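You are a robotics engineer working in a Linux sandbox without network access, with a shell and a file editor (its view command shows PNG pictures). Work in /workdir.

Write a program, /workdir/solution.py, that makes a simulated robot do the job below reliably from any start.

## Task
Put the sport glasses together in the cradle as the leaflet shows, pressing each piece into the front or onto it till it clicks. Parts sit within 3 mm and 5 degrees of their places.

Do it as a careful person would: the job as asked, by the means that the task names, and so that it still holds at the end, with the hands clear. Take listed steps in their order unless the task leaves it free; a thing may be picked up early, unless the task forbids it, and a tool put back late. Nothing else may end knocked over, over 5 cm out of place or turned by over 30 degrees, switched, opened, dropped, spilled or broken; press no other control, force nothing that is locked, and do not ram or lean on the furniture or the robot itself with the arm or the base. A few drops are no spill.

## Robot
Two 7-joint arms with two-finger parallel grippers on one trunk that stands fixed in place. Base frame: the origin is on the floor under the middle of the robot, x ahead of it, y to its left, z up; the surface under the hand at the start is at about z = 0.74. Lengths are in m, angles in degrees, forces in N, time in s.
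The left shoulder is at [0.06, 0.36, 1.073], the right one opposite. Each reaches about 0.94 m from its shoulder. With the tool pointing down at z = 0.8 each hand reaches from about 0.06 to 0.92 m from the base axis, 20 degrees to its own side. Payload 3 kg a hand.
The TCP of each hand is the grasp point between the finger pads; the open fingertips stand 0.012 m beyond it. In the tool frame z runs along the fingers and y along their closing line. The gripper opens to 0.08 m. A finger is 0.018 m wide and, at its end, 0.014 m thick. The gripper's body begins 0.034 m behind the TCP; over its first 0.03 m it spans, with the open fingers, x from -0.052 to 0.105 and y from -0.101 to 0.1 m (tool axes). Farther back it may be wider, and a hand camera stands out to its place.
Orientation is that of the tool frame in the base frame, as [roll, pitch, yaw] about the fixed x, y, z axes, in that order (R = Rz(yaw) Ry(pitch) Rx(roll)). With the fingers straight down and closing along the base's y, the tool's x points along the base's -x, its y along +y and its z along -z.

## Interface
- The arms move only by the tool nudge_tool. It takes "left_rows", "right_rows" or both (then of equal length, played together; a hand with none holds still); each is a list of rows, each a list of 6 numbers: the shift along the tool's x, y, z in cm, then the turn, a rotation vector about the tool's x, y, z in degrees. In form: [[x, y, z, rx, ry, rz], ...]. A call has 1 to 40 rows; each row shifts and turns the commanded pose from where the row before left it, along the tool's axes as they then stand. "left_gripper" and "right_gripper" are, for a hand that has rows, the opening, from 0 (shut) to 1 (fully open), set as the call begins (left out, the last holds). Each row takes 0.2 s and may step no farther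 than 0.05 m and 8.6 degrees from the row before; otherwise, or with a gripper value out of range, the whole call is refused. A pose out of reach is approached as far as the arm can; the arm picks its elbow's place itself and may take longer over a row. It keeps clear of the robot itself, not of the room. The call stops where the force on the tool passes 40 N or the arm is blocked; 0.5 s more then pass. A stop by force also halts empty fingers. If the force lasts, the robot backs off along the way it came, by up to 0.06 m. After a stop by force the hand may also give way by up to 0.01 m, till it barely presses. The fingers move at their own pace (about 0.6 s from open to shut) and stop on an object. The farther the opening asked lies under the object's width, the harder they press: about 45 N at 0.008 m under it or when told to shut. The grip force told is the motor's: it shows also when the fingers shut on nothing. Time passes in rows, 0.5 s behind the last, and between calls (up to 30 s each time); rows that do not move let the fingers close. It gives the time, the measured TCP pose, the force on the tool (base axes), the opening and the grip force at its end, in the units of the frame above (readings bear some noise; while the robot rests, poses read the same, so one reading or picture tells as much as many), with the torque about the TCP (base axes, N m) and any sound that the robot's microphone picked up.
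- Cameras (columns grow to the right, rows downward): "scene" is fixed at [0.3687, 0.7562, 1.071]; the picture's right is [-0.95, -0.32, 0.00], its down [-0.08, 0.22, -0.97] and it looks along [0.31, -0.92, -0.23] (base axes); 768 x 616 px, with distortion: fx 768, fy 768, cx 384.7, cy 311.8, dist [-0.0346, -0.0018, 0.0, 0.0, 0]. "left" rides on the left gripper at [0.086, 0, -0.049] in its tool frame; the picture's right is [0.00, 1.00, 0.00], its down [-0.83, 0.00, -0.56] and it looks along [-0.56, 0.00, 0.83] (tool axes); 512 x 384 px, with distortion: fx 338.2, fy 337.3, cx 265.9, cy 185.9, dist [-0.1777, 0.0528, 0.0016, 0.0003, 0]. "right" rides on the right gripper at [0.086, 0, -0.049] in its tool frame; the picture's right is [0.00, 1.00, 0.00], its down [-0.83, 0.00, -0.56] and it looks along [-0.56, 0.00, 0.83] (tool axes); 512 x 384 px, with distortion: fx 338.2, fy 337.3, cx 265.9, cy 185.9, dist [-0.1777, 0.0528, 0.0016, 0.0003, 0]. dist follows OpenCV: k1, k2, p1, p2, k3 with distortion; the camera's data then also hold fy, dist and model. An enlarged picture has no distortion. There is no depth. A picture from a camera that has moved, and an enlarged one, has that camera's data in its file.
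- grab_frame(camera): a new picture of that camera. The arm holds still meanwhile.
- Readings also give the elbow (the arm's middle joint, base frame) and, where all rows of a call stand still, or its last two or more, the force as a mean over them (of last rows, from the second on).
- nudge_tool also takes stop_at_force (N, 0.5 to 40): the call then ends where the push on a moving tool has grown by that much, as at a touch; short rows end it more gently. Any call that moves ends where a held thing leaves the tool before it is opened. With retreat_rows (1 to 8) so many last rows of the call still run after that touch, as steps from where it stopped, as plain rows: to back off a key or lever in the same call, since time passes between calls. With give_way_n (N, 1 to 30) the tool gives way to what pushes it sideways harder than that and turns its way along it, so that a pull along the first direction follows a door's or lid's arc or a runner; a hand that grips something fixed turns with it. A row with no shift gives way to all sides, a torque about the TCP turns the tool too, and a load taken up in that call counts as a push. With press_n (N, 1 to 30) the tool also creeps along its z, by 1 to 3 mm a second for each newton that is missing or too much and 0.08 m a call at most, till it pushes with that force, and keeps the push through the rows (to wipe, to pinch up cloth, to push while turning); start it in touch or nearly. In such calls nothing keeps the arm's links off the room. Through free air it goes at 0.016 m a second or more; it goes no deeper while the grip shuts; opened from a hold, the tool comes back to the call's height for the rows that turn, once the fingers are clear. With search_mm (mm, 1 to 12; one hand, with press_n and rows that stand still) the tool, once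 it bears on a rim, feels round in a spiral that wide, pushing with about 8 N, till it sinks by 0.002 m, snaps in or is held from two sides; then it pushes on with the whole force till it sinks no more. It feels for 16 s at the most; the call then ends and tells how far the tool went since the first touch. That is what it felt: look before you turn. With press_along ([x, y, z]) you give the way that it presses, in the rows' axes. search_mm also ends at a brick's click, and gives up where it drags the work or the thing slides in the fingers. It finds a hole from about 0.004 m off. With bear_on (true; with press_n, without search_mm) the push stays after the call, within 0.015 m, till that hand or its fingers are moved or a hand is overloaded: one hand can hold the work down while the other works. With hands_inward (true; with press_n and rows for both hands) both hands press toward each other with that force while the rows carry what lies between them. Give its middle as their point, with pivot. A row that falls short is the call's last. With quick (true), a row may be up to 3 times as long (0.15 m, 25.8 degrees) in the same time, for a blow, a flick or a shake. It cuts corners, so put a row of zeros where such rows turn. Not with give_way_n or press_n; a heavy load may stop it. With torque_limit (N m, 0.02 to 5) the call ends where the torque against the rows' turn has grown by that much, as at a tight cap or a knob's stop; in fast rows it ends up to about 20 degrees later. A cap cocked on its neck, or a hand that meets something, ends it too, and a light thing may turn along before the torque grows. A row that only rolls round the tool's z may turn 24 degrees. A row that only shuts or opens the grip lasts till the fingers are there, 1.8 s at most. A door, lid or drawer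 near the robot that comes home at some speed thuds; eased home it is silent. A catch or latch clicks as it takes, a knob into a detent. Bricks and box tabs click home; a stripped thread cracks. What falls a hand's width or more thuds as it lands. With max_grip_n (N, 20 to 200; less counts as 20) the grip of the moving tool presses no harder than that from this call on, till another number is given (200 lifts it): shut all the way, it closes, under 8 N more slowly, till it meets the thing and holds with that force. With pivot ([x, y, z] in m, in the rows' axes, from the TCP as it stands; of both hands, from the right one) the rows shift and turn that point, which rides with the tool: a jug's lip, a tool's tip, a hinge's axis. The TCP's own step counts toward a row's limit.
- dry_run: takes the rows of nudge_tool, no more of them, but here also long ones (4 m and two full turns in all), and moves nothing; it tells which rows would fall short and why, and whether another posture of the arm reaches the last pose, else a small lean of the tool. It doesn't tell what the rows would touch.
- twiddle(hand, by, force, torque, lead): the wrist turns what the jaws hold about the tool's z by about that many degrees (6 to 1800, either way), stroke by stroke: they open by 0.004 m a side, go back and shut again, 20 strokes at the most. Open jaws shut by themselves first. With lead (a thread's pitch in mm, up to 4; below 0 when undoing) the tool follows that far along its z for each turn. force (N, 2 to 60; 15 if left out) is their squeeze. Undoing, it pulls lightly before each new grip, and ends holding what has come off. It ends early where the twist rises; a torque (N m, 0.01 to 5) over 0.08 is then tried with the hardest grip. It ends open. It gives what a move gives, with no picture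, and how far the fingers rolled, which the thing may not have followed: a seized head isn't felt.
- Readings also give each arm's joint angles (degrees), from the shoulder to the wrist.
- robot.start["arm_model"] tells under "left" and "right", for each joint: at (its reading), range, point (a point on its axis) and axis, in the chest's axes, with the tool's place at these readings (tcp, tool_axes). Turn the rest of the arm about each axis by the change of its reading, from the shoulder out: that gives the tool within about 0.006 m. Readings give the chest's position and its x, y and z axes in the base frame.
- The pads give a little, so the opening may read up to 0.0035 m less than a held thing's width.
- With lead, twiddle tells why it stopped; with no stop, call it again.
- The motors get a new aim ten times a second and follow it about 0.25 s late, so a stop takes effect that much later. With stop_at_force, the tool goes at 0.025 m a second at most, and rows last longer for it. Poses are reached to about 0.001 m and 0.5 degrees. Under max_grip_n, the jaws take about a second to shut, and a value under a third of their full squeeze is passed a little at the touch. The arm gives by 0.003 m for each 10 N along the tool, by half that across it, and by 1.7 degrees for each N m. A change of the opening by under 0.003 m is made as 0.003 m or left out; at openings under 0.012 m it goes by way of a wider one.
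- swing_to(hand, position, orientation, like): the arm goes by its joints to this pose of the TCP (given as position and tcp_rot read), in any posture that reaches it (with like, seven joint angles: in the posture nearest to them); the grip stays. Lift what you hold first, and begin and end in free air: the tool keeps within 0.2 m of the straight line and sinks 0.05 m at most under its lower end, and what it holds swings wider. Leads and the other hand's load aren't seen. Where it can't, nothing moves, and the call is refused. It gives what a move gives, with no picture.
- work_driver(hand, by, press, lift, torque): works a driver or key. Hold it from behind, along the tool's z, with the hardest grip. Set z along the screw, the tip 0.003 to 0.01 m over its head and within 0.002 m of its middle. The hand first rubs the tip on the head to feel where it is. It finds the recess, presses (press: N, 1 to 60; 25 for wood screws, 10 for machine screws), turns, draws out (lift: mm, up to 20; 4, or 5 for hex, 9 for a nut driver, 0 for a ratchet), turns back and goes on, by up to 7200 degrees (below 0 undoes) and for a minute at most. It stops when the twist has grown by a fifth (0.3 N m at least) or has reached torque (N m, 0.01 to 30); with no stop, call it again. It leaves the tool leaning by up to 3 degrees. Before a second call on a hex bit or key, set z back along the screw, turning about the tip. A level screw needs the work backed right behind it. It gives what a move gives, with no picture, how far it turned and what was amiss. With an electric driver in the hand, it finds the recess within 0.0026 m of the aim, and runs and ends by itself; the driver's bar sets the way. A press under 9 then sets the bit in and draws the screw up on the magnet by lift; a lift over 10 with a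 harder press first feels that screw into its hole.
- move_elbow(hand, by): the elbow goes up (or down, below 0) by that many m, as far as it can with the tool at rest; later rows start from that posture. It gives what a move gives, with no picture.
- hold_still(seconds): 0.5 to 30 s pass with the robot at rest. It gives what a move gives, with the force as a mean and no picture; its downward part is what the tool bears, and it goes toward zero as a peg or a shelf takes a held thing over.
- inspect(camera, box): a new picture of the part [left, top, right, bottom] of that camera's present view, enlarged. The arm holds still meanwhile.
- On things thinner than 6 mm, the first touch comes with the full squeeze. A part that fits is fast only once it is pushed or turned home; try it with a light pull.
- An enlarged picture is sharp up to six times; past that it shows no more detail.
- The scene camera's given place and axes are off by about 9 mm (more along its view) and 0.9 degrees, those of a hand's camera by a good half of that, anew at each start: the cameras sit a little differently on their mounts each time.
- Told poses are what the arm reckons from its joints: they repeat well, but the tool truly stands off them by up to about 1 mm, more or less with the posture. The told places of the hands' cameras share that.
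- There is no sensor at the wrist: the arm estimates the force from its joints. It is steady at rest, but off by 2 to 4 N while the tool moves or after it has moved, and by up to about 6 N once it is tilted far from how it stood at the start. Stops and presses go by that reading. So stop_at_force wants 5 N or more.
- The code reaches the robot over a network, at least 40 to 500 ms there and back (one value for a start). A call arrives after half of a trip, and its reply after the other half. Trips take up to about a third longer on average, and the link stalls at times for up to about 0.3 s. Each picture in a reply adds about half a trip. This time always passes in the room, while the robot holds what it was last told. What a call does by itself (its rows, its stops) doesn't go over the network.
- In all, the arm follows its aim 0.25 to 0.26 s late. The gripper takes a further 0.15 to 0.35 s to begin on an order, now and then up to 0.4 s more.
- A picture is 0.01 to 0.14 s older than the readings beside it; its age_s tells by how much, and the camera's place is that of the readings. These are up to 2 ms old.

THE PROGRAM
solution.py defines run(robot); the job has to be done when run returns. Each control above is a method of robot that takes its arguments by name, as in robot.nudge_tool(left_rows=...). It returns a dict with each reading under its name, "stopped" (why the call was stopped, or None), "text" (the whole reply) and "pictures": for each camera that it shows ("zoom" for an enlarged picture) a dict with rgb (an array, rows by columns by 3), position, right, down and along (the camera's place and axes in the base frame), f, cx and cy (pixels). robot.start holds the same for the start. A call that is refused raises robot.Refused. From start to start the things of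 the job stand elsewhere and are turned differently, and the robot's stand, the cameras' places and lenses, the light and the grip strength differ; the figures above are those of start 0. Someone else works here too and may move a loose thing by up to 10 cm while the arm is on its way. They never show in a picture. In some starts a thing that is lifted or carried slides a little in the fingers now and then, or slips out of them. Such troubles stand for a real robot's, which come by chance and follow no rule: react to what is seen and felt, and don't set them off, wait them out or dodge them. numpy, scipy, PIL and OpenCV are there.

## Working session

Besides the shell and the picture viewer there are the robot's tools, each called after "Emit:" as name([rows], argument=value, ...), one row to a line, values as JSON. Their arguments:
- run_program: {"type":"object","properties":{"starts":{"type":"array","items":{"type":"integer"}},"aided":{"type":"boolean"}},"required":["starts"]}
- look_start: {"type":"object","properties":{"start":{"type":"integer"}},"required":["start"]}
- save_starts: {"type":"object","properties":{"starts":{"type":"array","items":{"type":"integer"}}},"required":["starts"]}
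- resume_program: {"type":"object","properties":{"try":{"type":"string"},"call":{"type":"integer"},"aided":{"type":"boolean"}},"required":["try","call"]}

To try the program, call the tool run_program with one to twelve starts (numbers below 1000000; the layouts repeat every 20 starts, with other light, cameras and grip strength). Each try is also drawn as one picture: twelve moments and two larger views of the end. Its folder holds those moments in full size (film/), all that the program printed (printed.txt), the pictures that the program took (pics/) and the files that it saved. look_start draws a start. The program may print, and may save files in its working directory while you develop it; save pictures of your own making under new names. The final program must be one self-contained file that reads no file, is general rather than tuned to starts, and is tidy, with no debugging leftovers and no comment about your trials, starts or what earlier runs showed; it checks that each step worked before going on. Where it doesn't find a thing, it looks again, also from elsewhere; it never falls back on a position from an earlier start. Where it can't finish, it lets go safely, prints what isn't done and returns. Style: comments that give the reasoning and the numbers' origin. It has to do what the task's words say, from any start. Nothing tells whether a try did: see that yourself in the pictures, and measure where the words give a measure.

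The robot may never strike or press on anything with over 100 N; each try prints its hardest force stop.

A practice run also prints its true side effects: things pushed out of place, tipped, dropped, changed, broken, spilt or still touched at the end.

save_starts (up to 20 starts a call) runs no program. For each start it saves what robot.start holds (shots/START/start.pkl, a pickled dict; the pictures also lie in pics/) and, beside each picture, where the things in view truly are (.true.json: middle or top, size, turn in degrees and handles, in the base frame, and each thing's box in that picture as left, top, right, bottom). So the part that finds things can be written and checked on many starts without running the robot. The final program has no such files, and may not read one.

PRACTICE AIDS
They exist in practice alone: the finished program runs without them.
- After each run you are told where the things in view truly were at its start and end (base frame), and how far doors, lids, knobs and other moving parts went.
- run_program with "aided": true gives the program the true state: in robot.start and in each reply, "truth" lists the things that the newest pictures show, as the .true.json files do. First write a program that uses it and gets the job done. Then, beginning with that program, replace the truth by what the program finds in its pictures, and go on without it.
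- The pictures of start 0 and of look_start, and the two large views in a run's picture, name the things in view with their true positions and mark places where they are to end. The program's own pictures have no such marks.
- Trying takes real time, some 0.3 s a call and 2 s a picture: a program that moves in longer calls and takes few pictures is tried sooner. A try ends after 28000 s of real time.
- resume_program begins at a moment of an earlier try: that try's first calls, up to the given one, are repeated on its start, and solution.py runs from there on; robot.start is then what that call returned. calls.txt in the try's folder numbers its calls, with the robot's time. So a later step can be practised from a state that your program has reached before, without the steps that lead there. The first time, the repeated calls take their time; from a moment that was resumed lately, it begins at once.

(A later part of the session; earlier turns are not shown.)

```bash
cd /workdir/dev; cat core.py room.py
```

```text
import copy
import heapq
import itertools
import math
from collections import namedtuple

import cv2
import numpy as np
from scipy.linalg import block_diag
from scipy.spatial.transform import Rotation


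# ---------------------------------------------------------------- geometry
# Lengths are in mm and angles in degrees; a pose is a 4 x 4 matrix.

def shift(x=0.0, y=0.0, z=0.0):
    T = np.eye(4)
    T[:3, 3] = x, y, z
    return T


def turn(x=0.0, y=0.0, z=0.0):
    """The turn by a rotation vector."""
    T = np.eye(4)
    T[:3, :3] = cv2.Rodrigues(np.radians([float(x), float(y), float(z)]))[0]
    return T


def pose_of(position, axes):
    T = shift(*position)
    T[:3, :3] = axes[:3, :3]
    return T


def small(six):
    """A pose from three shifts and three turns."""
    return pose_of(six[:3], turn(*six[3:6]))


def inv(T):
    return pose_of(-T[:3, :3].T @ T[:3, 3], T[:3, :3].T)


def apply(T, points):
    return np.asarray(points, float) @ T[:3, :3].T + T[:3, 3]


def rotvec(T):
    return Rotation.from_matrix(T[:3, :3]).as_rotvec(degrees=True)


def gap(A, B):
    """How far two poses are apart: (mm, degrees)."""
    D = inv(A) @ B
    return np.linalg.norm(D[:3, 3]), np.linalg.norm(rotvec(D))


def raised(T, height):
    return shift(z=height) @ T


def unit(vectors):
    return vectors / (np.linalg.norm(vectors, axis=-1, keepdims=True) + 1e-12)


def heading(direction):
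    return np.degrees(np.arctan2(direction[1], direction[0]))


AROUND = np.array([(0, 0, 0)] + [turn(z=yaw)[:3, 0] for yaw in range(0, 360, 60)])     # a point and six round it


def rectangle(x0, x1, y0, y1, z):
    return np.array([[x0, y0, z], [x1, y0, z], [x1, y1, z], [x0, y1, z]], float)


def block(x0, x1, y0, y1, z0, z1):
    return np.vstack([rectangle(x0, x1, y0, y1, z0), rectangle(x0, x1, y0, y1, z1)])


def rounded_block(size, radius):
    """Corners of a block round its middle, with the edges along z rounded."""
    a, b, c = np.array(size) / 2
    arc = np.radians(np.linspace(0, 90, 7))
    quarter = np.c_[a - radius + radius * np.cos(arc), b - radius + radius * np.sin(arc), c + 0 * arc]
    return np.vstack([quarter * signs for signs in itertools.product((1, -1), repeat=3)])


# ---------------------------------------------------------------- pictures

class View:
    """A picture, with the pose of the tool that took it and the camera's mount on that tool."""

    def __init__(self, picture, tool, mount, white=1.0):
        self.rgb = (picture["rgb"] / white).astype(np.float32)
        self.tool = tool
        self.pose = tool @ mount
        self.focus = np.array([picture["f"], picture.get("fy", picture["f"])], float)
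        self.centre = np.array([picture["cx"], picture["cy"]], float)
        self.dist = picture.get("dist")
        self.hidden = np.zeros(self.rgb.shape[:2], np.uint8)
        self.maps = {}

    def project(self, points, pose=None):
        p = apply(inv(self.pose if pose is None else pose), points)
        xy = p[..., :2] / np.maximum(p[..., 2:], 1.0)
        if self.dist is not None:
            k1, k2, p1, p2, k3 = self.dist
            x, y = xy[..., 0], xy[..., 1]
            r2 = x * x + y * y
            radial = 1 + r2 * (k1 + r2 * (k2 + r2 * k3))
            xy = np.stack([x * radial + 2 * p1 * x * y + p2 * (r2 + 2 * x * x),
                           y * radial + p1 * (r2 + 2 * y * y) + 2 * p2 * x * y], -1)
        return xy * self.focus + self.centre

    def rays(self, pixels):
        """The directions in which pixels of an enlarged picture look."""
        xy = (np.asarray(pixels) - self.centre) / self.focus
        return unit(np.insert(xy, 2, 1, axis=-1)) @ self.pose[:3, :3].T

    def on_level(self, pixels, z):
        """Where they meet a level."""
        rays = self.rays(pixels)
        return self.pose[:3, 3] + rays * (z - self.pose[2, 3]) / np.minimum(rays[..., 2:], -0.01)

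    def scale(self, point):
        """Pixels to the mm at a point."""
        return self.focus[0] / apply(inv(self.pose), point)[2]

    def map(self, feature):
        if feature not in self.maps:
            self.maps[feature] = feature(cv2.GaussianBlur(self.rgb, (0, 0), 0.8)).astype(np.float32)
        return self.maps[feature]

    def hide(self, corners, margin=4):
        """Rule out what lies behind a convex body, such as a finger."""
        hull = cv2.convexHull(np.clip(self.project(corners), -2e4, 2e4).astype(np.int32))
        cv2.fillConvexPoly(self.hidden, hull, 1)
        cv2.polylines(self.hidden, [hull], True, 1, 2 * int(margin) + 1)

    def shows(self, pixels):
        return sample(self.hidden, pixels, outside=1) == 0


def sample(image, pixels, outside=0):
    flat = np.clip(pixels, -2e4, 2e4).astype(np.float32).reshape(len(pixels), -1, 2)
    values = cv2.remap(image, flat, None, cv2.INTER_LINEAR, borderValue=outside)
    return values.reshape(pixels.shape[:-1] + image.shape[2:])


def silhouette(view, T, corners):
    """The loop of a convex body's corners that forms its outline in a view."""
    pixels = view.project(apply(T, corners)).astype(np.float32)
    return corners[cv2.convexHull(pixels, returnPoints=False).ravel()]


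def find_edges(view, T, loop, feature, reach, least):
    """Look across a closed loop of the model, up to `reach` pixels either way, for where the
    feature falls outward most steeply. Gives the loop's points, their outward normals in the
    picture, the pixels found and whether the fall there is at least `least`."""
    ends = np.vstack([loop, loop[:1]])
    pixels = view.project(apply(T, ends))
    steps = np.diff(pixels, axis=0)
    length = np.linalg.norm(steps, axis=1) + 1e-9
    start = np.r_[0, np.cumsum(length)]
    at = np.linspace(0, start[-1], int(np.clip(start[-1] / 4, 8, 500)), endpoint=False) + 1e-6
    side = np.searchsorted(start, at) - 1
    points = ends[side] + (ends[side + 1] - ends[side]) * ((at - start[side]) / length[side])[:, None]
    along = steps[side] / length[side, None]
    clockwise = np.sign(np.sum(pixels[:-1, 0] * pixels[1:, 1] - pixels[1:, 0] * pixels[:-1, 1]))
    normals = clockwise * np.c_[along[:, 1], -along[:, 0]]
    middle = view.project(apply(T, points))

    offsets = np.arange(-np.ceil(reach) - 5, np.ceil(reach) + 5.1, 0.5)
    line = middle[:, None] + normals[:, None] * offsets[:, None]
    profile = np.mean([sample(view.map(feature), line + along[:, None] * k) for k in (-1.5, 0, 1.5)], 0)
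    shown = view.shows(line)
    fall = np.where(shown[:, :-6] & shown[:, 6:], profile[:, :-6] - profile[:, 6:], 0)
    # Smooth shading falls beside the spot too, and an edge doesn't.
    fall = fall[:, 6:-6] - np.minimum(fall[:, :-12], fall[:, 12:]).clip(0)
    offsets = offsets[9:-9]
    best = 1 + np.argmax((fall * (1 - 0.4 * (offsets / offsets[-1]) ** 2))[:, 1:-1], axis=1)
    rows = np.arange(len(best))
    before, peak, after = fall[rows, best - 1], fall[rows, best], fall[rows, best + 1]
    fine = np.clip(0.5 * (after - before) / np.maximum(2 * peak - before - after, 1e-6), -1, 1)
    found = middle + normals * (offsets[best] + 0.5 * fine)[:, None]
    keep = shown[:, len(offsets) // 2 + 3:len(offsets) // 2 + 16].all(1)
    return points[keep], normals[keep], found[keep], peak[keep] >= least


class Outline:
    """The outline of a model made of convex solids, each given by its corners. The feature is
    higher inside it than outside, by at least `least`."""

    def __init__(self, solids, feature, least, weight=1.0, only=None):
        self.solids, self.feature, self.least, self.weight, self.only = solids, feature, least, weight, only

    def mask(self, view, T):
        mask = np.zeros_like(view.hidden)
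        for solid in self.solids:
            pixels = np.clip(view.project(apply(T, silhouette(view, T, solid))), -2e4, 2e4)
            cv2.fillConvexPoly(mask, np.round(pixels * 16).astype(np.int32), 1, shift=4)
        return mask

    def edges(self, view, T, reach):
        found = [find_edges(view, T, silhouette(view, T, solid), self.feature, reach, self.least)
                 for solid in self.solids]
        points, normals, pixels, strong = (np.concatenate(column) for column in zip(*found))
        keep = self.only(points) if self.only else np.ones(len(points), bool)
        if len(self.solids) > 1 and len(points):
            keep &= sample(self.mask(view, T), view.project(apply(T, points)) + 2.5 * normals) == 0
        return points[keep], normals[keep], pixels[keep], strong[keep]


def fit(views, outlines, T, spread, reach, pivot=None, slack=1.0, mount=None, mount_spread=()):
    """Move a model till its outlines lie on the edges in the views. `spread` tells how far off
    the pose may be along and about the pivot's axes, `reach` how many mm to look for the edges at
    first. With `mount`, the camera's mount is fitted as well; else all views but the last may
    shift by `slack`, the arm's stated error. The last unknown is how much blur swells the outline.
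    Gives the pose, the share of the outline that lies on an edge, and the mount."""
    scale = max(view.scale(T[:3, 3]) for view in views)
    fine = max(1.5, 0.3 * scale)        # what the pictures and the models are good for, in pixels
    spreads = np.r_[spread, np.full(3 * len(views) - 3, slack) if mount is None else mount_spread, fine]
    x = np.zeros(len(spreads))
    pivot = shift(*T[:3, 3]) if pivot is None else pivot
    rest = inv(pivot) @ T

    def unpack(x):
        own, others = np.split(x * spreads, (6, -1))[:2]
        if mount is None:
            cameras = [shift(*by) @ view.pose for view, by in zip(views, np.r_[others, 0, 0, 0].reshape(-1, 3))]
        else:
            cameras = [view.tool @ mount @ small(others) for view in views]
        return pivot @ small(own) @ rest, cameras

    def as_seen(x):
        """Where the model has to be for each view, if the view keeps its told pose."""
        pose, cameras = unpack(x)
        return {view: view.pose @ inv(camera) @ pose for view, camera in zip(views, cameras)}

    def misses(x):
        poses = as_seen(x)
        return np.concatenate([np.sum((view.project(apply(poses[view], points)) - pixels) * normals, axis=1)
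                               for view, _, points, normals, pixels, _ in seen]) + fine * np.tanh(x[-1])

    for radius in [*np.geomspace(max(reach * scale, 2 * fine), 2 * fine, 5), 2 * fine]:
        seen = [(view, outline.weight, *outline.edges(view, pose, radius))
                for view, pose in as_seen(x).items() for outline in outlines]
        weights = np.concatenate([s[1] * s[5] for s in seen])
        if np.count_nonzero(weights) < 10:
            return T, 0.0, mount
        # A few samples at the end of a long thing tell as much as the many along its sides.
        normals = np.concatenate([s[3] for s in seen])
        rare = np.sum(normals @ np.linalg.inv(normals.T @ normals + np.eye(2)) * normals, axis=1)
        worth = (1 + rare / rare.mean()) / 2
        for width in np.maximum(radius / np.array([2, 4, 6]), fine):
            miss = misses(x)
            slope = np.column_stack([(misses(x + 1e-3 * e) - miss) * 1e3 for e in np.eye(len(x))])
            # Cauchy weights drop stray edges; neighbouring samples err alike, so each counts less than one.
            w = weights * worth / (1 + (miss / width) ** 2) ** 2 * 0.5 / width ** 2
            x = x - np.linalg.solve(slope.T @ (slope * w[:, None]) + np.eye(len(x)), slope.T @ (w * miss) + x)
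            x[-1] = np.clip(x[-1], -1.5, 1.5)
    met = (1.5 - np.abs(misses(x)) / fine).clip(0, 1) * (weights > 0)
    pose, cameras = unpack(x)
    return pose, np.average(met, weights=worth), inv(views[-1].tool) @ cameras[-1]


# Features: all but the last two are ratios, so they bear shadows and any exposure.

def coolness(c):
    """Low on wood, yellow and red; about zero on grey, black and white; high on blue."""
    return (c[..., 2] - c[..., 0]) / (c.sum(-1) + 20)


def warmth(c):
    return -coolness(c)


def redness(c):
    """Levelled off, so that faces that mirror the wood still count as red."""
    return np.tanh(8 * (c[..., 0] - 1.6 * c[..., 1] + 0.6 * c[..., 2]) / (c.sum(-1) + 20))


def yellowness(c):
    return (np.minimum(c[..., 0], c[..., 1]) - c[..., 2]) / (c.sum(-1) + 20)


def brightness(c):
    return np.sqrt(c.mean(-1) / 255)


def darkness(c):
    return -np.log(c.max(-1) + 25)


def whiteness(c):
    return 0.1 * np.log(c.mean(-1) + 10) - np.abs(coolness(c))


def blobs(view, colour, smooth):
    """The patches of a colour that are over `smooth` pixels thick, as contours."""
    mask = (view.map(colour.test) > 0) & (view.hidden == 0)
    kernel = cv2.getStructuringElement(cv2.MORPH_ELLIPSE, (int(smooth) | 1,) * 2)
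    mask = cv2.morphologyEx(cv2.medianBlur(mask.astype(np.uint8), 3), cv2.MORPH_OPEN, kernel)
    return [c[:, 0].astype(np.float32) for c in cv2.findContours(mask, cv2.RETR_EXTERNAL, cv2.CHAIN_APPROX_NONE)[0]]


def is_white(c):
    return (np.abs(coolness(c)) < 0.05) & (c.min(-1) > 0.5 * np.median(c.min(-1)))


def is_black(c):
    return (np.abs(coolness(c) - 0.03) < 0.07) & (c.max(-1) < 0.6 * np.median(c.max(-1)))


Colour = namedtuple("Colour", "test feature least")
WHITE = Colour(is_white, whiteness, 0.012)
BLACK = Colour(is_black, darkness, 0.1)
YELLOW = Colour(lambda c: yellowness(c) > 0.18, yellowness, 0.03)
RED = Colour(lambda c: redness(c) > 0.83, redness, 0.15)
BLUE = Colour(lambda c: coolness(c) > 0.21, coolness, 0.04)


def guesses(views, patches, corners, attitudes, count):
    """The poses, among some attitudes, in which a body best fills its patches of colour. Each
    tangent of a patch spans a plane with the camera, and the body touches all these planes."""
    around = np.radians(np.arange(0, 360, 15))
    outward = np.c_[np.cos(around), np.sin(around)]
    planes, levels, shifts = [], [], []
    for view, patch in zip(views, patches):
        touch = patch[np.argmax(patch @ outward.T, axis=0)]
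        normals = unit(np.cross(view.rays(touch), view.rays(touch + outward[:, ::-1] * (1, -1))))
        trust = np.where(normals[:, 2:] > -0.2, 1, 0.2)     # shadow and tint blur the lower side
        planes += list(normals * trust)
        levels += list(normals * trust @ view.pose[:3, 3])
        shifts.append(outward * trust)
    levels = levels - np.array([(plane @ attitudes @ corners.T).max(1) for plane in planes]).T
    places = levels @ np.linalg.pinv(planes).T
    miss, free = levels - places @ np.transpose(planes), block_diag(*shifts)     # a mere shift of a view doesn't count
    cost = np.sqrt(np.abs(miss - miss @ free @ np.linalg.pinv(free)) + 0.1).mean(1)
    for _ in range(count):
        best = np.argmin(cost)
        yield pose_of(places[best], attitudes[best])
        cost[np.abs(np.sum(attitudes * attitudes[best], axis=1)).min(1) > np.cos(np.radians(15))] = np.inf


# ---------------------------------------------------------------- keeping clear
# Things and hands are stacks of boxes. A box is the matrix that maps the cube -1..1 onto it.

def box(x0, x1, y0, y1, z0, z1):
    half = np.abs([x1 - x0, y1 - y0, z1 - z0]) / 2
    return shift((x0 + x1) / 2, (y0 + y1) / 2, (z0 + z1) / 2) @ np.diag([*half, 1.0])


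def mirrored(boxes, axis=0):
    flip = np.eye(4)
    flip[axis, axis] = -1
    return [*boxes, *(flip @ np.array(boxes))]


def clearance(mine, others, shifts=np.zeros((1, 3)), enough=10.0):
    """The least gap between two stacks of boxes, for each of some shifts of the first.
    Two boxes are apart if they are so along a normal of a face or of two edges."""
    A, B = np.asarray(mine), np.asarray(others)
    normals = unit(B[:, :3, :3].swapaxes(1, 2))
    rough = (np.abs(np.einsum("bki,abi->abk", normals, A[:, None, :3, 3] - B[None, :, :3, 3]))
             - np.abs(normals[None] @ A[:, None, :3, :3]).sum(-1) - np.linalg.norm(B[:, :3, :3], axis=1))
    a, b = np.nonzero(rough.max(-1) < enough + np.linalg.norm(shifts, axis=1).max())
    if not len(a):
        return np.full(len(shifts), enough)
    A, B, theirs = A[a], B[b], normals[b]
    own = unit(A[:, :3, :3].swapaxes(1, 2))
    crossed = np.cross(own[:, :, None], theirs[:, None]).reshape(-1, 9, 3) + 1e-6 * theirs[:, :1]
    normals = np.concatenate([own, theirs, unit(crossed)], axis=1)
    extent = np.abs(normals @ A[:, :3, :3]).sum(-1) + np.abs(normals @ B[:, :3, :3]).sum(-1)
    apart = np.abs(normals @ ((A[:, :3, 3] - B[:, :3, 3])[:, :, None] + shifts.T)) - extent[:, :, None]
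    return np.minimum(apart.max(1).min(0), enough)


# The hand in tool axes, as measured by touch and in pictures, with 2 to 3 mm of air added: its body in three
# steps, the box behind it, the camera in two steps, the camera's rod, the flange and its handle.
HAND = [box(-23, 23, -105, 105, -50, -32), box(-29, 29, -105, 105, -70, -45), box(-35, 35, -105, 105, -103, -65),
        box(-55.5, -20, -24, 24, -90, -44), box(69, 101, -18, 18, -85, -47.5), box(90, 111, -18, 18, -88, -56),
        box(20, 80, -10, 10, -112, -60), box(-47, 47, -47, 47, -170, -100), box(-42, 42, -105, 105, -145, -100)]


def fingers(opening):
    inner = opening / 2
    return mirrored([box(-FINGER, FINGER, inner, inner + 15.5, -6, TIP),
                     box(-12, 12, inner + 7, inner + 29, -36, -6)], axis=1)
```

```bash
cd /workdir/dev; cat arm.py kit.py
```

```text
# ---------------------------------------------------------------- the arms

class Trouble(Exception):
    """A step did not work."""


class Lost(Exception):
    """The job can't be finished."""


TIP = 12.2          # the fingertips beyond the TCP
FINGER = 9.0        # half a finger's width
SLANT = 52.0        # the most that the hand may lean: at 53 degrees its body meets a level top
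UPRIGHT = pose_of((0, 0, 0), np.array([[0, -1, 0], [-1, 0, 0], [0, 0, -1.0]]))


def attitude(yaw=0.0, tilt=0.0, lean=0.0):
    """The tool's axes. With all zero the fingers point down and close along x, and the camera is
    on the robot's side. Tilt turns about the closing line, raising the camera."""
    return turn(z=yaw) @ UPRIGHT @ turn(x=lean) @ turn(y=tilt)


def angles_of(T):
    """Yaw, tilt and lean of a tool pose."""
    spin, lean, tilt = Rotation.from_matrix((UPRIGHT.T @ T)[:3, :3]).as_euler("ZXY", degrees=True)
    return np.array([-spin, tilt, lean])


def slant(T):
    return np.degrees(np.arccos(np.clip(-T[2, 2], -1, 1)))


class Arm:
    """One arm with its camera. Its poses are in the kit's frame, as this arm has measured it."""

    def __init__(self, robot, side, readings):
        self.robot, self.side, self.readings = robot, side, readings
        self.sign = 1 if side == "left" else -1
        # Until the board is found: the stated table height, straight ahead of the robot.
        self.kit = shift(600, 0, 749) @ turn(z=-90)
        self.aim = self.pose()
        self.rests = 1
        self.clicks = 0
        self.opening = self.width()
        told = robot.start["pictures"][side]
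        axes = Rotation.from_matrix(np.column_stack([told["right"], told["down"], told["along"]])).as_matrix()
        self.mount = inv(self.kit @ self.aim) @ pose_of(np.asarray(told["position"]) * 1000, axes)
        self.lens = dict(told)
        self.white = 1.0
        chest = np.array(readings["chest position"])
        self.base = 1000 * (chest + robot.start["arm_model"][side]["point"][0])

    # -- readings

    def pose(self):
        axes = Rotation.from_euler("xyz", self.readings[self.side + "_tcp_rot"], degrees=True).as_matrix()
        return inv(self.kit) @ pose_of(np.array(self.readings[self.side + "_position"]) * 1000, axes)

    def width(self):
        return self.readings[self.side + "_width"] * 1000

    def force(self):
        return self.kit[:3, :3].T @ self.readings[self.side + "_wrist_force"]

    def rebase(self, kit):
        """Take `kit`, given in the present frame, as the new frame."""
        self.kit = self.kit @ kit
        self.aim = inv(kit) @ self.aim

    # -- reach

    def shoulder(self):
        return apply(inv(self.kit), self.base)

    def facing(self, point):
        """The yaw at which the camera is on the shoulder's side of a point."""
        return heading(np.asarray(point)[:2] - self.shoulder()[:2]) - 90

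    def twist(self, T):
        """About how far the last joint is from the middle of its range (-209 to 119 degrees)."""
        return (angles_of(T)[0] - self.facing(T[:3, 3]) + 45 * self.sign + 180) % 360 - 180

    def wrist(self, T):
        """The posture with the elbow up: the pose of the last link, how far the wrist joint is from the
        shoulder, and by how many degrees the tool misses the directions in which the wrist flips (along
        the forearm, or bent back from it). From the arm's model: the wrist joint lies 207 mm behind the
        TCP and 88 mm beside it; the upper arm is 327 mm long, the forearm 393, its axis 12 degrees steeper."""
        shoulder, along = self.shoulder(), T[:3, 2]
        link = T[:3, 3] - 207 * along
        forearm = (link - shoulder) * (1, 1, 0)
        for _ in range(3):
            beside = unit(along * (forearm @ along) - forearm)
            x, y, z = link + 88 * beside - shoulder
            level = math.hypot(x, y)
            stretch = math.hypot(level, z)
            dip = math.acos(min((393 ** 2 + stretch ** 2 - 327 ** 2) / (786 * stretch), 1)) - math.atan2(z, level) + 0.21
            forearm = np.array([x, y, -level * math.tan(dip)]) * math.cos(dip) / level
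        aside = (along[1] * x - along[0] * y) / level
        bent = -along[2] * math.cos(dip) - (along[0] * x + along[1] * y) / level * math.sin(dip)
        margin = math.hypot(aside, bent) if bent > 0 else abs(aside) + 0.4 * bent
        return pose_of(link, np.column_stack([beside, np.cross(along, beside), along])), stretch, math.degrees(margin)

    def strain(self, T):
        """A rough cost of a pose, infinite if it is clearly out of reach."""
        _, stretch, margin = self.wrist(T)
        twist = self.twist(T)
        if not 260 < stretch < 717 or abs(twist) > 150 or margin < 12:
            return np.inf
        return ((max(stretch - 650, 0) / 40) ** 2 + (twist / 150) ** 4 + ((twist - 45 * self.sign) / 200) ** 2
                + (slant(T) / 70) ** 2 + (slant(T) / 60) ** 6 + (20 / margin) ** 4)

    def boxes(self, T, opening, load=()):
        return [*(T @ np.array([*fingers(opening), *HAND, *load])), self.wrist(T)[0] @ box(-55, 135, -70, 70, -60, 55)]

    def reaches(self, *goals, alone=False):
        """Whether the arm can go through some poses; if `alone`, once the other has made room."""
        poses = [T for A, B in zip((self.aim,) + goals, goals) for T in self.line(A, B, 400, 45)]
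        try:
            reply = self.robot.dry_run(**{self.side + "_rows": self.rows(self.aim, poses)})
        except self.robot.Refused:
            return False
        return all(alone and "other arm" in why for key, why in reply.items() if "fall short" in key)

    def wound_up(self):
        """Whether the wrist has flipped, or the shoulder's joints have crept round toward their ends at 164."""
        joints = self.readings[self.side + "_joint angles"]
        return joints[5] < -5 or abs(joints[4]) > 150 or max(abs(joints[0]), abs(joints[2])) > 125

    def swing(self, goal):
        """Go by the joints to a pose, in about the posture of the start."""
        T = self.kit @ goal
        try:
            self.readings.update(self.robot.swing_to(
                hand=self.side, position=(T[:3, 3] / 1000).tolist(), like=[0, 0, 0, 125, 0, 55, 0],
                orientation=Rotation.from_matrix(T[:3, :3]).as_euler("xyz", degrees=True).tolist()))
            self.aim, self.rests = self.pose(), 0
        except self.robot.Refused as reason:
            print("The %s arm keeps its posture: %s" % (self.side, reason))

    def line(self, A, B, step=45.0, angle=8.0):
        """Poses from A to B, turning the way round that the last joint allows."""
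        ends = [np.r_[T[:3, 3], self.twist(T) + self.facing(T[:3, 3]) - 45 * self.sign, angles_of(T)[1:]]
                for T in (A, B)]
        change = ends[1] - ends[0]
        turned = np.linalg.norm(change[3:]) + 0.3 * min(abs(change[3]), abs(change[4]))
        count = int(max(np.linalg.norm(change[:3]) / step, turned / angle)) + 1
        return [pose_of(q[:3], attitude(*q[3:])) for q in np.linspace(*ends, count + 1)[1:]]

    @staticmethod
    def rows(start, poses):
        steps = [inv(A) @ B for A, B in zip([start] + poses, poses)]
        return [[float(v) for v in np.r_[D[:3, 3] / 10, rotvec(D)]] for D in steps]

    # -- moves

    def play(self, poses, opening=None, **options):
        """Go through the poses, and keep track of the pose that the robot then aims at."""
        if opening is not None:
            self.opening = opening
            options[self.side + "_gripper"] = float(opening / 80)
        for first in range(0, len(poses), 40):
            batch = poses[first:first + 40]
            reply = self.robot.nudge_tool(**{self.side + "_rows": self.rows(self.aim, batch)}, **options)
            self.readings.update(reply)
            self.clicks += any(sound in str(reply.get("heard")) for sound in ("snap", "click"))
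            if reply["stopped"]:
                self.aim, self.rests = self.pose(), 0
                break
            self.aim = batch[-1]
        return reply

    def move(self, *goals, opening=None, step=45.0):
        """Go through free air by straight lines."""
        poses = [T for A, B in zip((self.aim,) + goals, goals) for T in self.line(A, B, step)]
        reply = self.play(poses, opening)
        if reply["stopped"]:
            raise Trouble("the %s arm was stopped: %s" % (self.side, reply["stopped"]))
        # The aim itself can't be read: it is the mean of where the tool comes to rest about it.
        self.rests += 1
        miss = inv(self.aim) @ self.pose()
        self.aim = self.aim @ small(np.r_[miss[:3, 3], rotvec(miss)] / min(self.rests, 5))

    def creep(self, goal, stops, point=(0, 0, TIP)):
        """Go by stops toward a goal. Friction leaves the tool some 0.5 mm off its aim, so make up at
        each for how far a point of the tool has missed the last. Gives the aim that meets the goal."""
        fix = np.eye(4)
        for T in stops:
            self.move(fix @ T, step=max(gap(self.aim, T)[0] / 3, 1))
            now = self.pose()
            righted = pose_of((0, 0, 0), T @ inv(now)) if T is stops[0] else np.eye(4)
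            fix = shift(*apply(T, point) - apply(righted @ now, point)) @ righted @ self.aim @ inv(T)
        return fix @ goal

    def touch(self, goal, force=5.0, step=0.8):
        """Go slowly toward a goal till the push has grown by a force. Gives what is left of the way."""
        start = self.aim
        way = unit(goal[:3, 3] - start[:3, 3])
        if self.play(self.line(start, goal, step), stop_at_force=float(force))["stopped"]:
            # The robot now aims at the point of the line to which the tool has come.
            self.aim = shift(*way * (way @ (self.pose()[:3, 3] - start[:3, 3]))) @ start
        return way @ (goal[:3, 3] - self.aim[:3, 3])

    def jaws(self, opening, **options):
        """Open or shut, and wait till the fingers stand."""
        self.play([self.aim] * 4, opening, **options)
        for _ in range(4):
            before = self.width()
            self.play([self.aim])
            if abs(self.width() - before) < 0.3:
                break

    # -- pictures

    def viewpoint(self, point, distance, yaw=0.0, tilt=0.0):
        """The tool's pose that has a point in the middle of the picture."""
        axes = attitude(yaw, tilt)
        return pose_of(np.asarray(point) - apply(axes @ self.mount, (0, 0, distance)), axes)

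    def picture(self, points=None, margin=4.0):
        """A whole picture, or one enlarged round the points."""
        tool = self.pose()
        if points is None:
            picture = self.robot.grab_frame(camera=self.side)["pictures"][self.side]
        else:
            whole = View(self.lens, tool, self.mount)
            size = np.array(whole.rgb.shape[1::-1])
            pixels = whole.project(points)
            low, high = pixels.min(0), pixels.max(0)
            span = high - low + 2 * margin * whole.scale(np.mean(points, axis=0))
            half = size * np.clip(np.max(span / size), 1 / 6, 0.98) / 2     # sharp up to six times
            middle = np.clip((low + high) / 2, half, size - half)
            box = [int(round(v)) for v in np.r_[middle - half, middle + half]]
            picture = self.robot.inspect(camera=self.side, box=box)["pictures"]["zoom"]
        view = View(picture, tool, self.mount, self.white)
        for side in (1, -1):
            inner = self.width() / 2
            view.hide(apply(tool, block(-FINGER, FINGER, inner, inner + 15, -7, TIP) * (1, side, 1)))
            view.hide(apply(tool, block(-11, 11, inner + 8, inner + 28, -36, -5) * (1, side, 1)))
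        return view


# ---------------------------------------------------------------- finding the kit

BOARD = (-265, 265, -195, 145)
TABLE, SLAB = -9.0, 14.0
CRADLE = [Outline([rectangle(-94.7, 94.7, -44.7, 44.7, 12)], coolness, 0.03, weight=0.1),
          Outline([rectangle(-85, 85, -35, 39, SLAB)], brightness, 0.05)]


def from_above(view, x, y, z):
    """The view redrawn on the level z over the grid x by y, and where it shows anything."""
    grid = np.stack([*np.meshgrid(x, y), np.full((len(y), len(x)), float(z))], -1)
    pixels = view.project(grid)
    return sample(view.rgb, pixels), view.shows(pixels)


def find_board(view):
    """Match a colour sketch of the board (wood on blue, with the grey cradle) to a view."""
    cell = 3.0
    grid = np.arange(-600, 600, cell)
    rgb, shown = from_above(view, grid, grid, 6)
    seen = np.clip(coolness(rgb), -0.15, 0.05)
    seen = np.where(shown, seen - seen[shown].mean(), 0).astype(np.float32)
    near = np.arange(-360, 360.1, cell)
    best = (-np.inf, None)
    for yaw in np.arange(-30, 30.1, 1.5):
        x, y = np.moveaxis(np.stack(np.meshgrid(near, near), -1) @ turn(z=yaw)[:2, :2], -1, 0)

        def inside(x0, x1, y0, y1, rim=0):
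            return (x > x0 - rim) & (x < x1 + rim) & (y > y0 - rim) & (y < y1 + rim)

        cradle = (-95, 95, -45, 45)
        sketch = (1.0 * inside(*BOARD, 20) - 2.0 * inside(*BOARD) + 1.0 * inside(*BOARD, -20)
                  + 6.0 * inside(*cradle) - 3.0 * inside(*cradle, 25))
        _, score, _, at = cv2.minMaxLoc(cv2.matchTemplate(seen, sketch.astype(np.float32), cv2.TM_CCORR))
        if score > best[0]:
            best = score, shift(grid[at[0]] + 360, grid[at[1]] + 360) @ turn(z=yaw)
    return best[1]


def locate_kit(arm):
    """Find the board from high up, trying several places."""
    for x, y in ((-80, -170), (-200, -120), (60, -120), (-80, -260), (-80, -30)):
        arm.move(pose_of((x, y, 320), attitude()), opening=80)
        view = arm.picture()
        kit, share, _ = fit([view], CRADLE[:1], find_board(view), (10, 10, 0.01, 0.01, 0.01, 3), 12)
        if share > 0.6:
            return kit
    raise Trouble("the cradle was not found")


def calibrate(arm):
    """Look at the cradle from several sides: only the true mount of the camera makes the views agree.
    They tell little of its height, so that is felt."""
    ahead = arm.facing((0, 0))
    views = []
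    for yaw, tilt, distance in ((0, -20, 230), (45, -8, 230), (10, 12, 220), (-45, -8, 230), (-90, 0, 230),
                                (-65, -20, 260), (25, -20, 260)):
        arm.move(arm.viewpoint((0, 0, SLAB), distance, ahead + arm.sign * yaw, tilt), opening=80)
        views.append(arm.picture(block(-95, 95, -45, 45, 0, SLAB), 12))
        if len(views) >= 5:
            kit, share, mount = fit(views, CRADLE[:1], np.eye(4), (15, 15, 8, 0.1, 0.1, 2), 16,
                                    mount=arm.mount, mount_spread=(8, 8, 8, 1, 1, 1))
            if share > 0.6:
                break
    else:
        raise Trouble("the %s camera could not be calibrated" % arm.side)
    kit, _, mount = fit(views, CRADLE, kit, (3, 3, 3, 0.1, 0.1, 1), 2, mount=mount, mount_spread=(3, 3, 3, 1, 1, 1))

    on_slab = kit @ pose_of((-40 * arm.sign, 0, SLAB + TIP), attitude())
    arm.move(raised(on_slab, 60), opening=0)
    for _ in range(3):
        arm.move(raised(on_slab, 8), step=20)
        arm.touch(raised(on_slab, -9))
        rise = arm.pose()[2, 3] - on_slab[2, 3]
        if abs(rise) < 4:
            break
    else:
        raise Trouble("the cradle was not felt where it was seen")
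    kit, _, arm.mount = fit(views, CRADLE, raised(kit, rise), (1, 1, 0, 0.1, 0.1, 1), 2,
                            mount=raised(mount, -rise), mount_spread=(1, 1, 1, 1, 1, 1))
    # Last, make it agree with the fingers: their pads stand out black against the slab, 16.7 by 15.5 mm.
    arm.move(raised(on_slab, 10))
    pads = block(FINGER, FINGER, -8.35, 8.35, -5.6, 9.9)
    view = arm.picture(apply(arm.pose(), pads))
    view.hidden[:] = 0
    outline = Outline([pads], darkness, 0.1, only=lambda p: p[:, 2] > -4)
    tool, share, _ = fit([view], [outline], view.tool, (1, 1, 0, 0, 0, 0), 2.5)
    if share > 0.5:
        arm.mount = inv(tool) @ view.pose
    arm.move(raised(on_slab, 180), opening=80)
    slab = apply(kit, [rectangle(-x, x, 0, 22, SLAB) for x in range(5, 60, 5)])
    white = np.median([sample(view.rgb, view.project(slab, view.tool @ arm.mount)) for view in views], (0, 1, 2))
    arm.white = white / white.mean()
    arm.rebase(kit)
```

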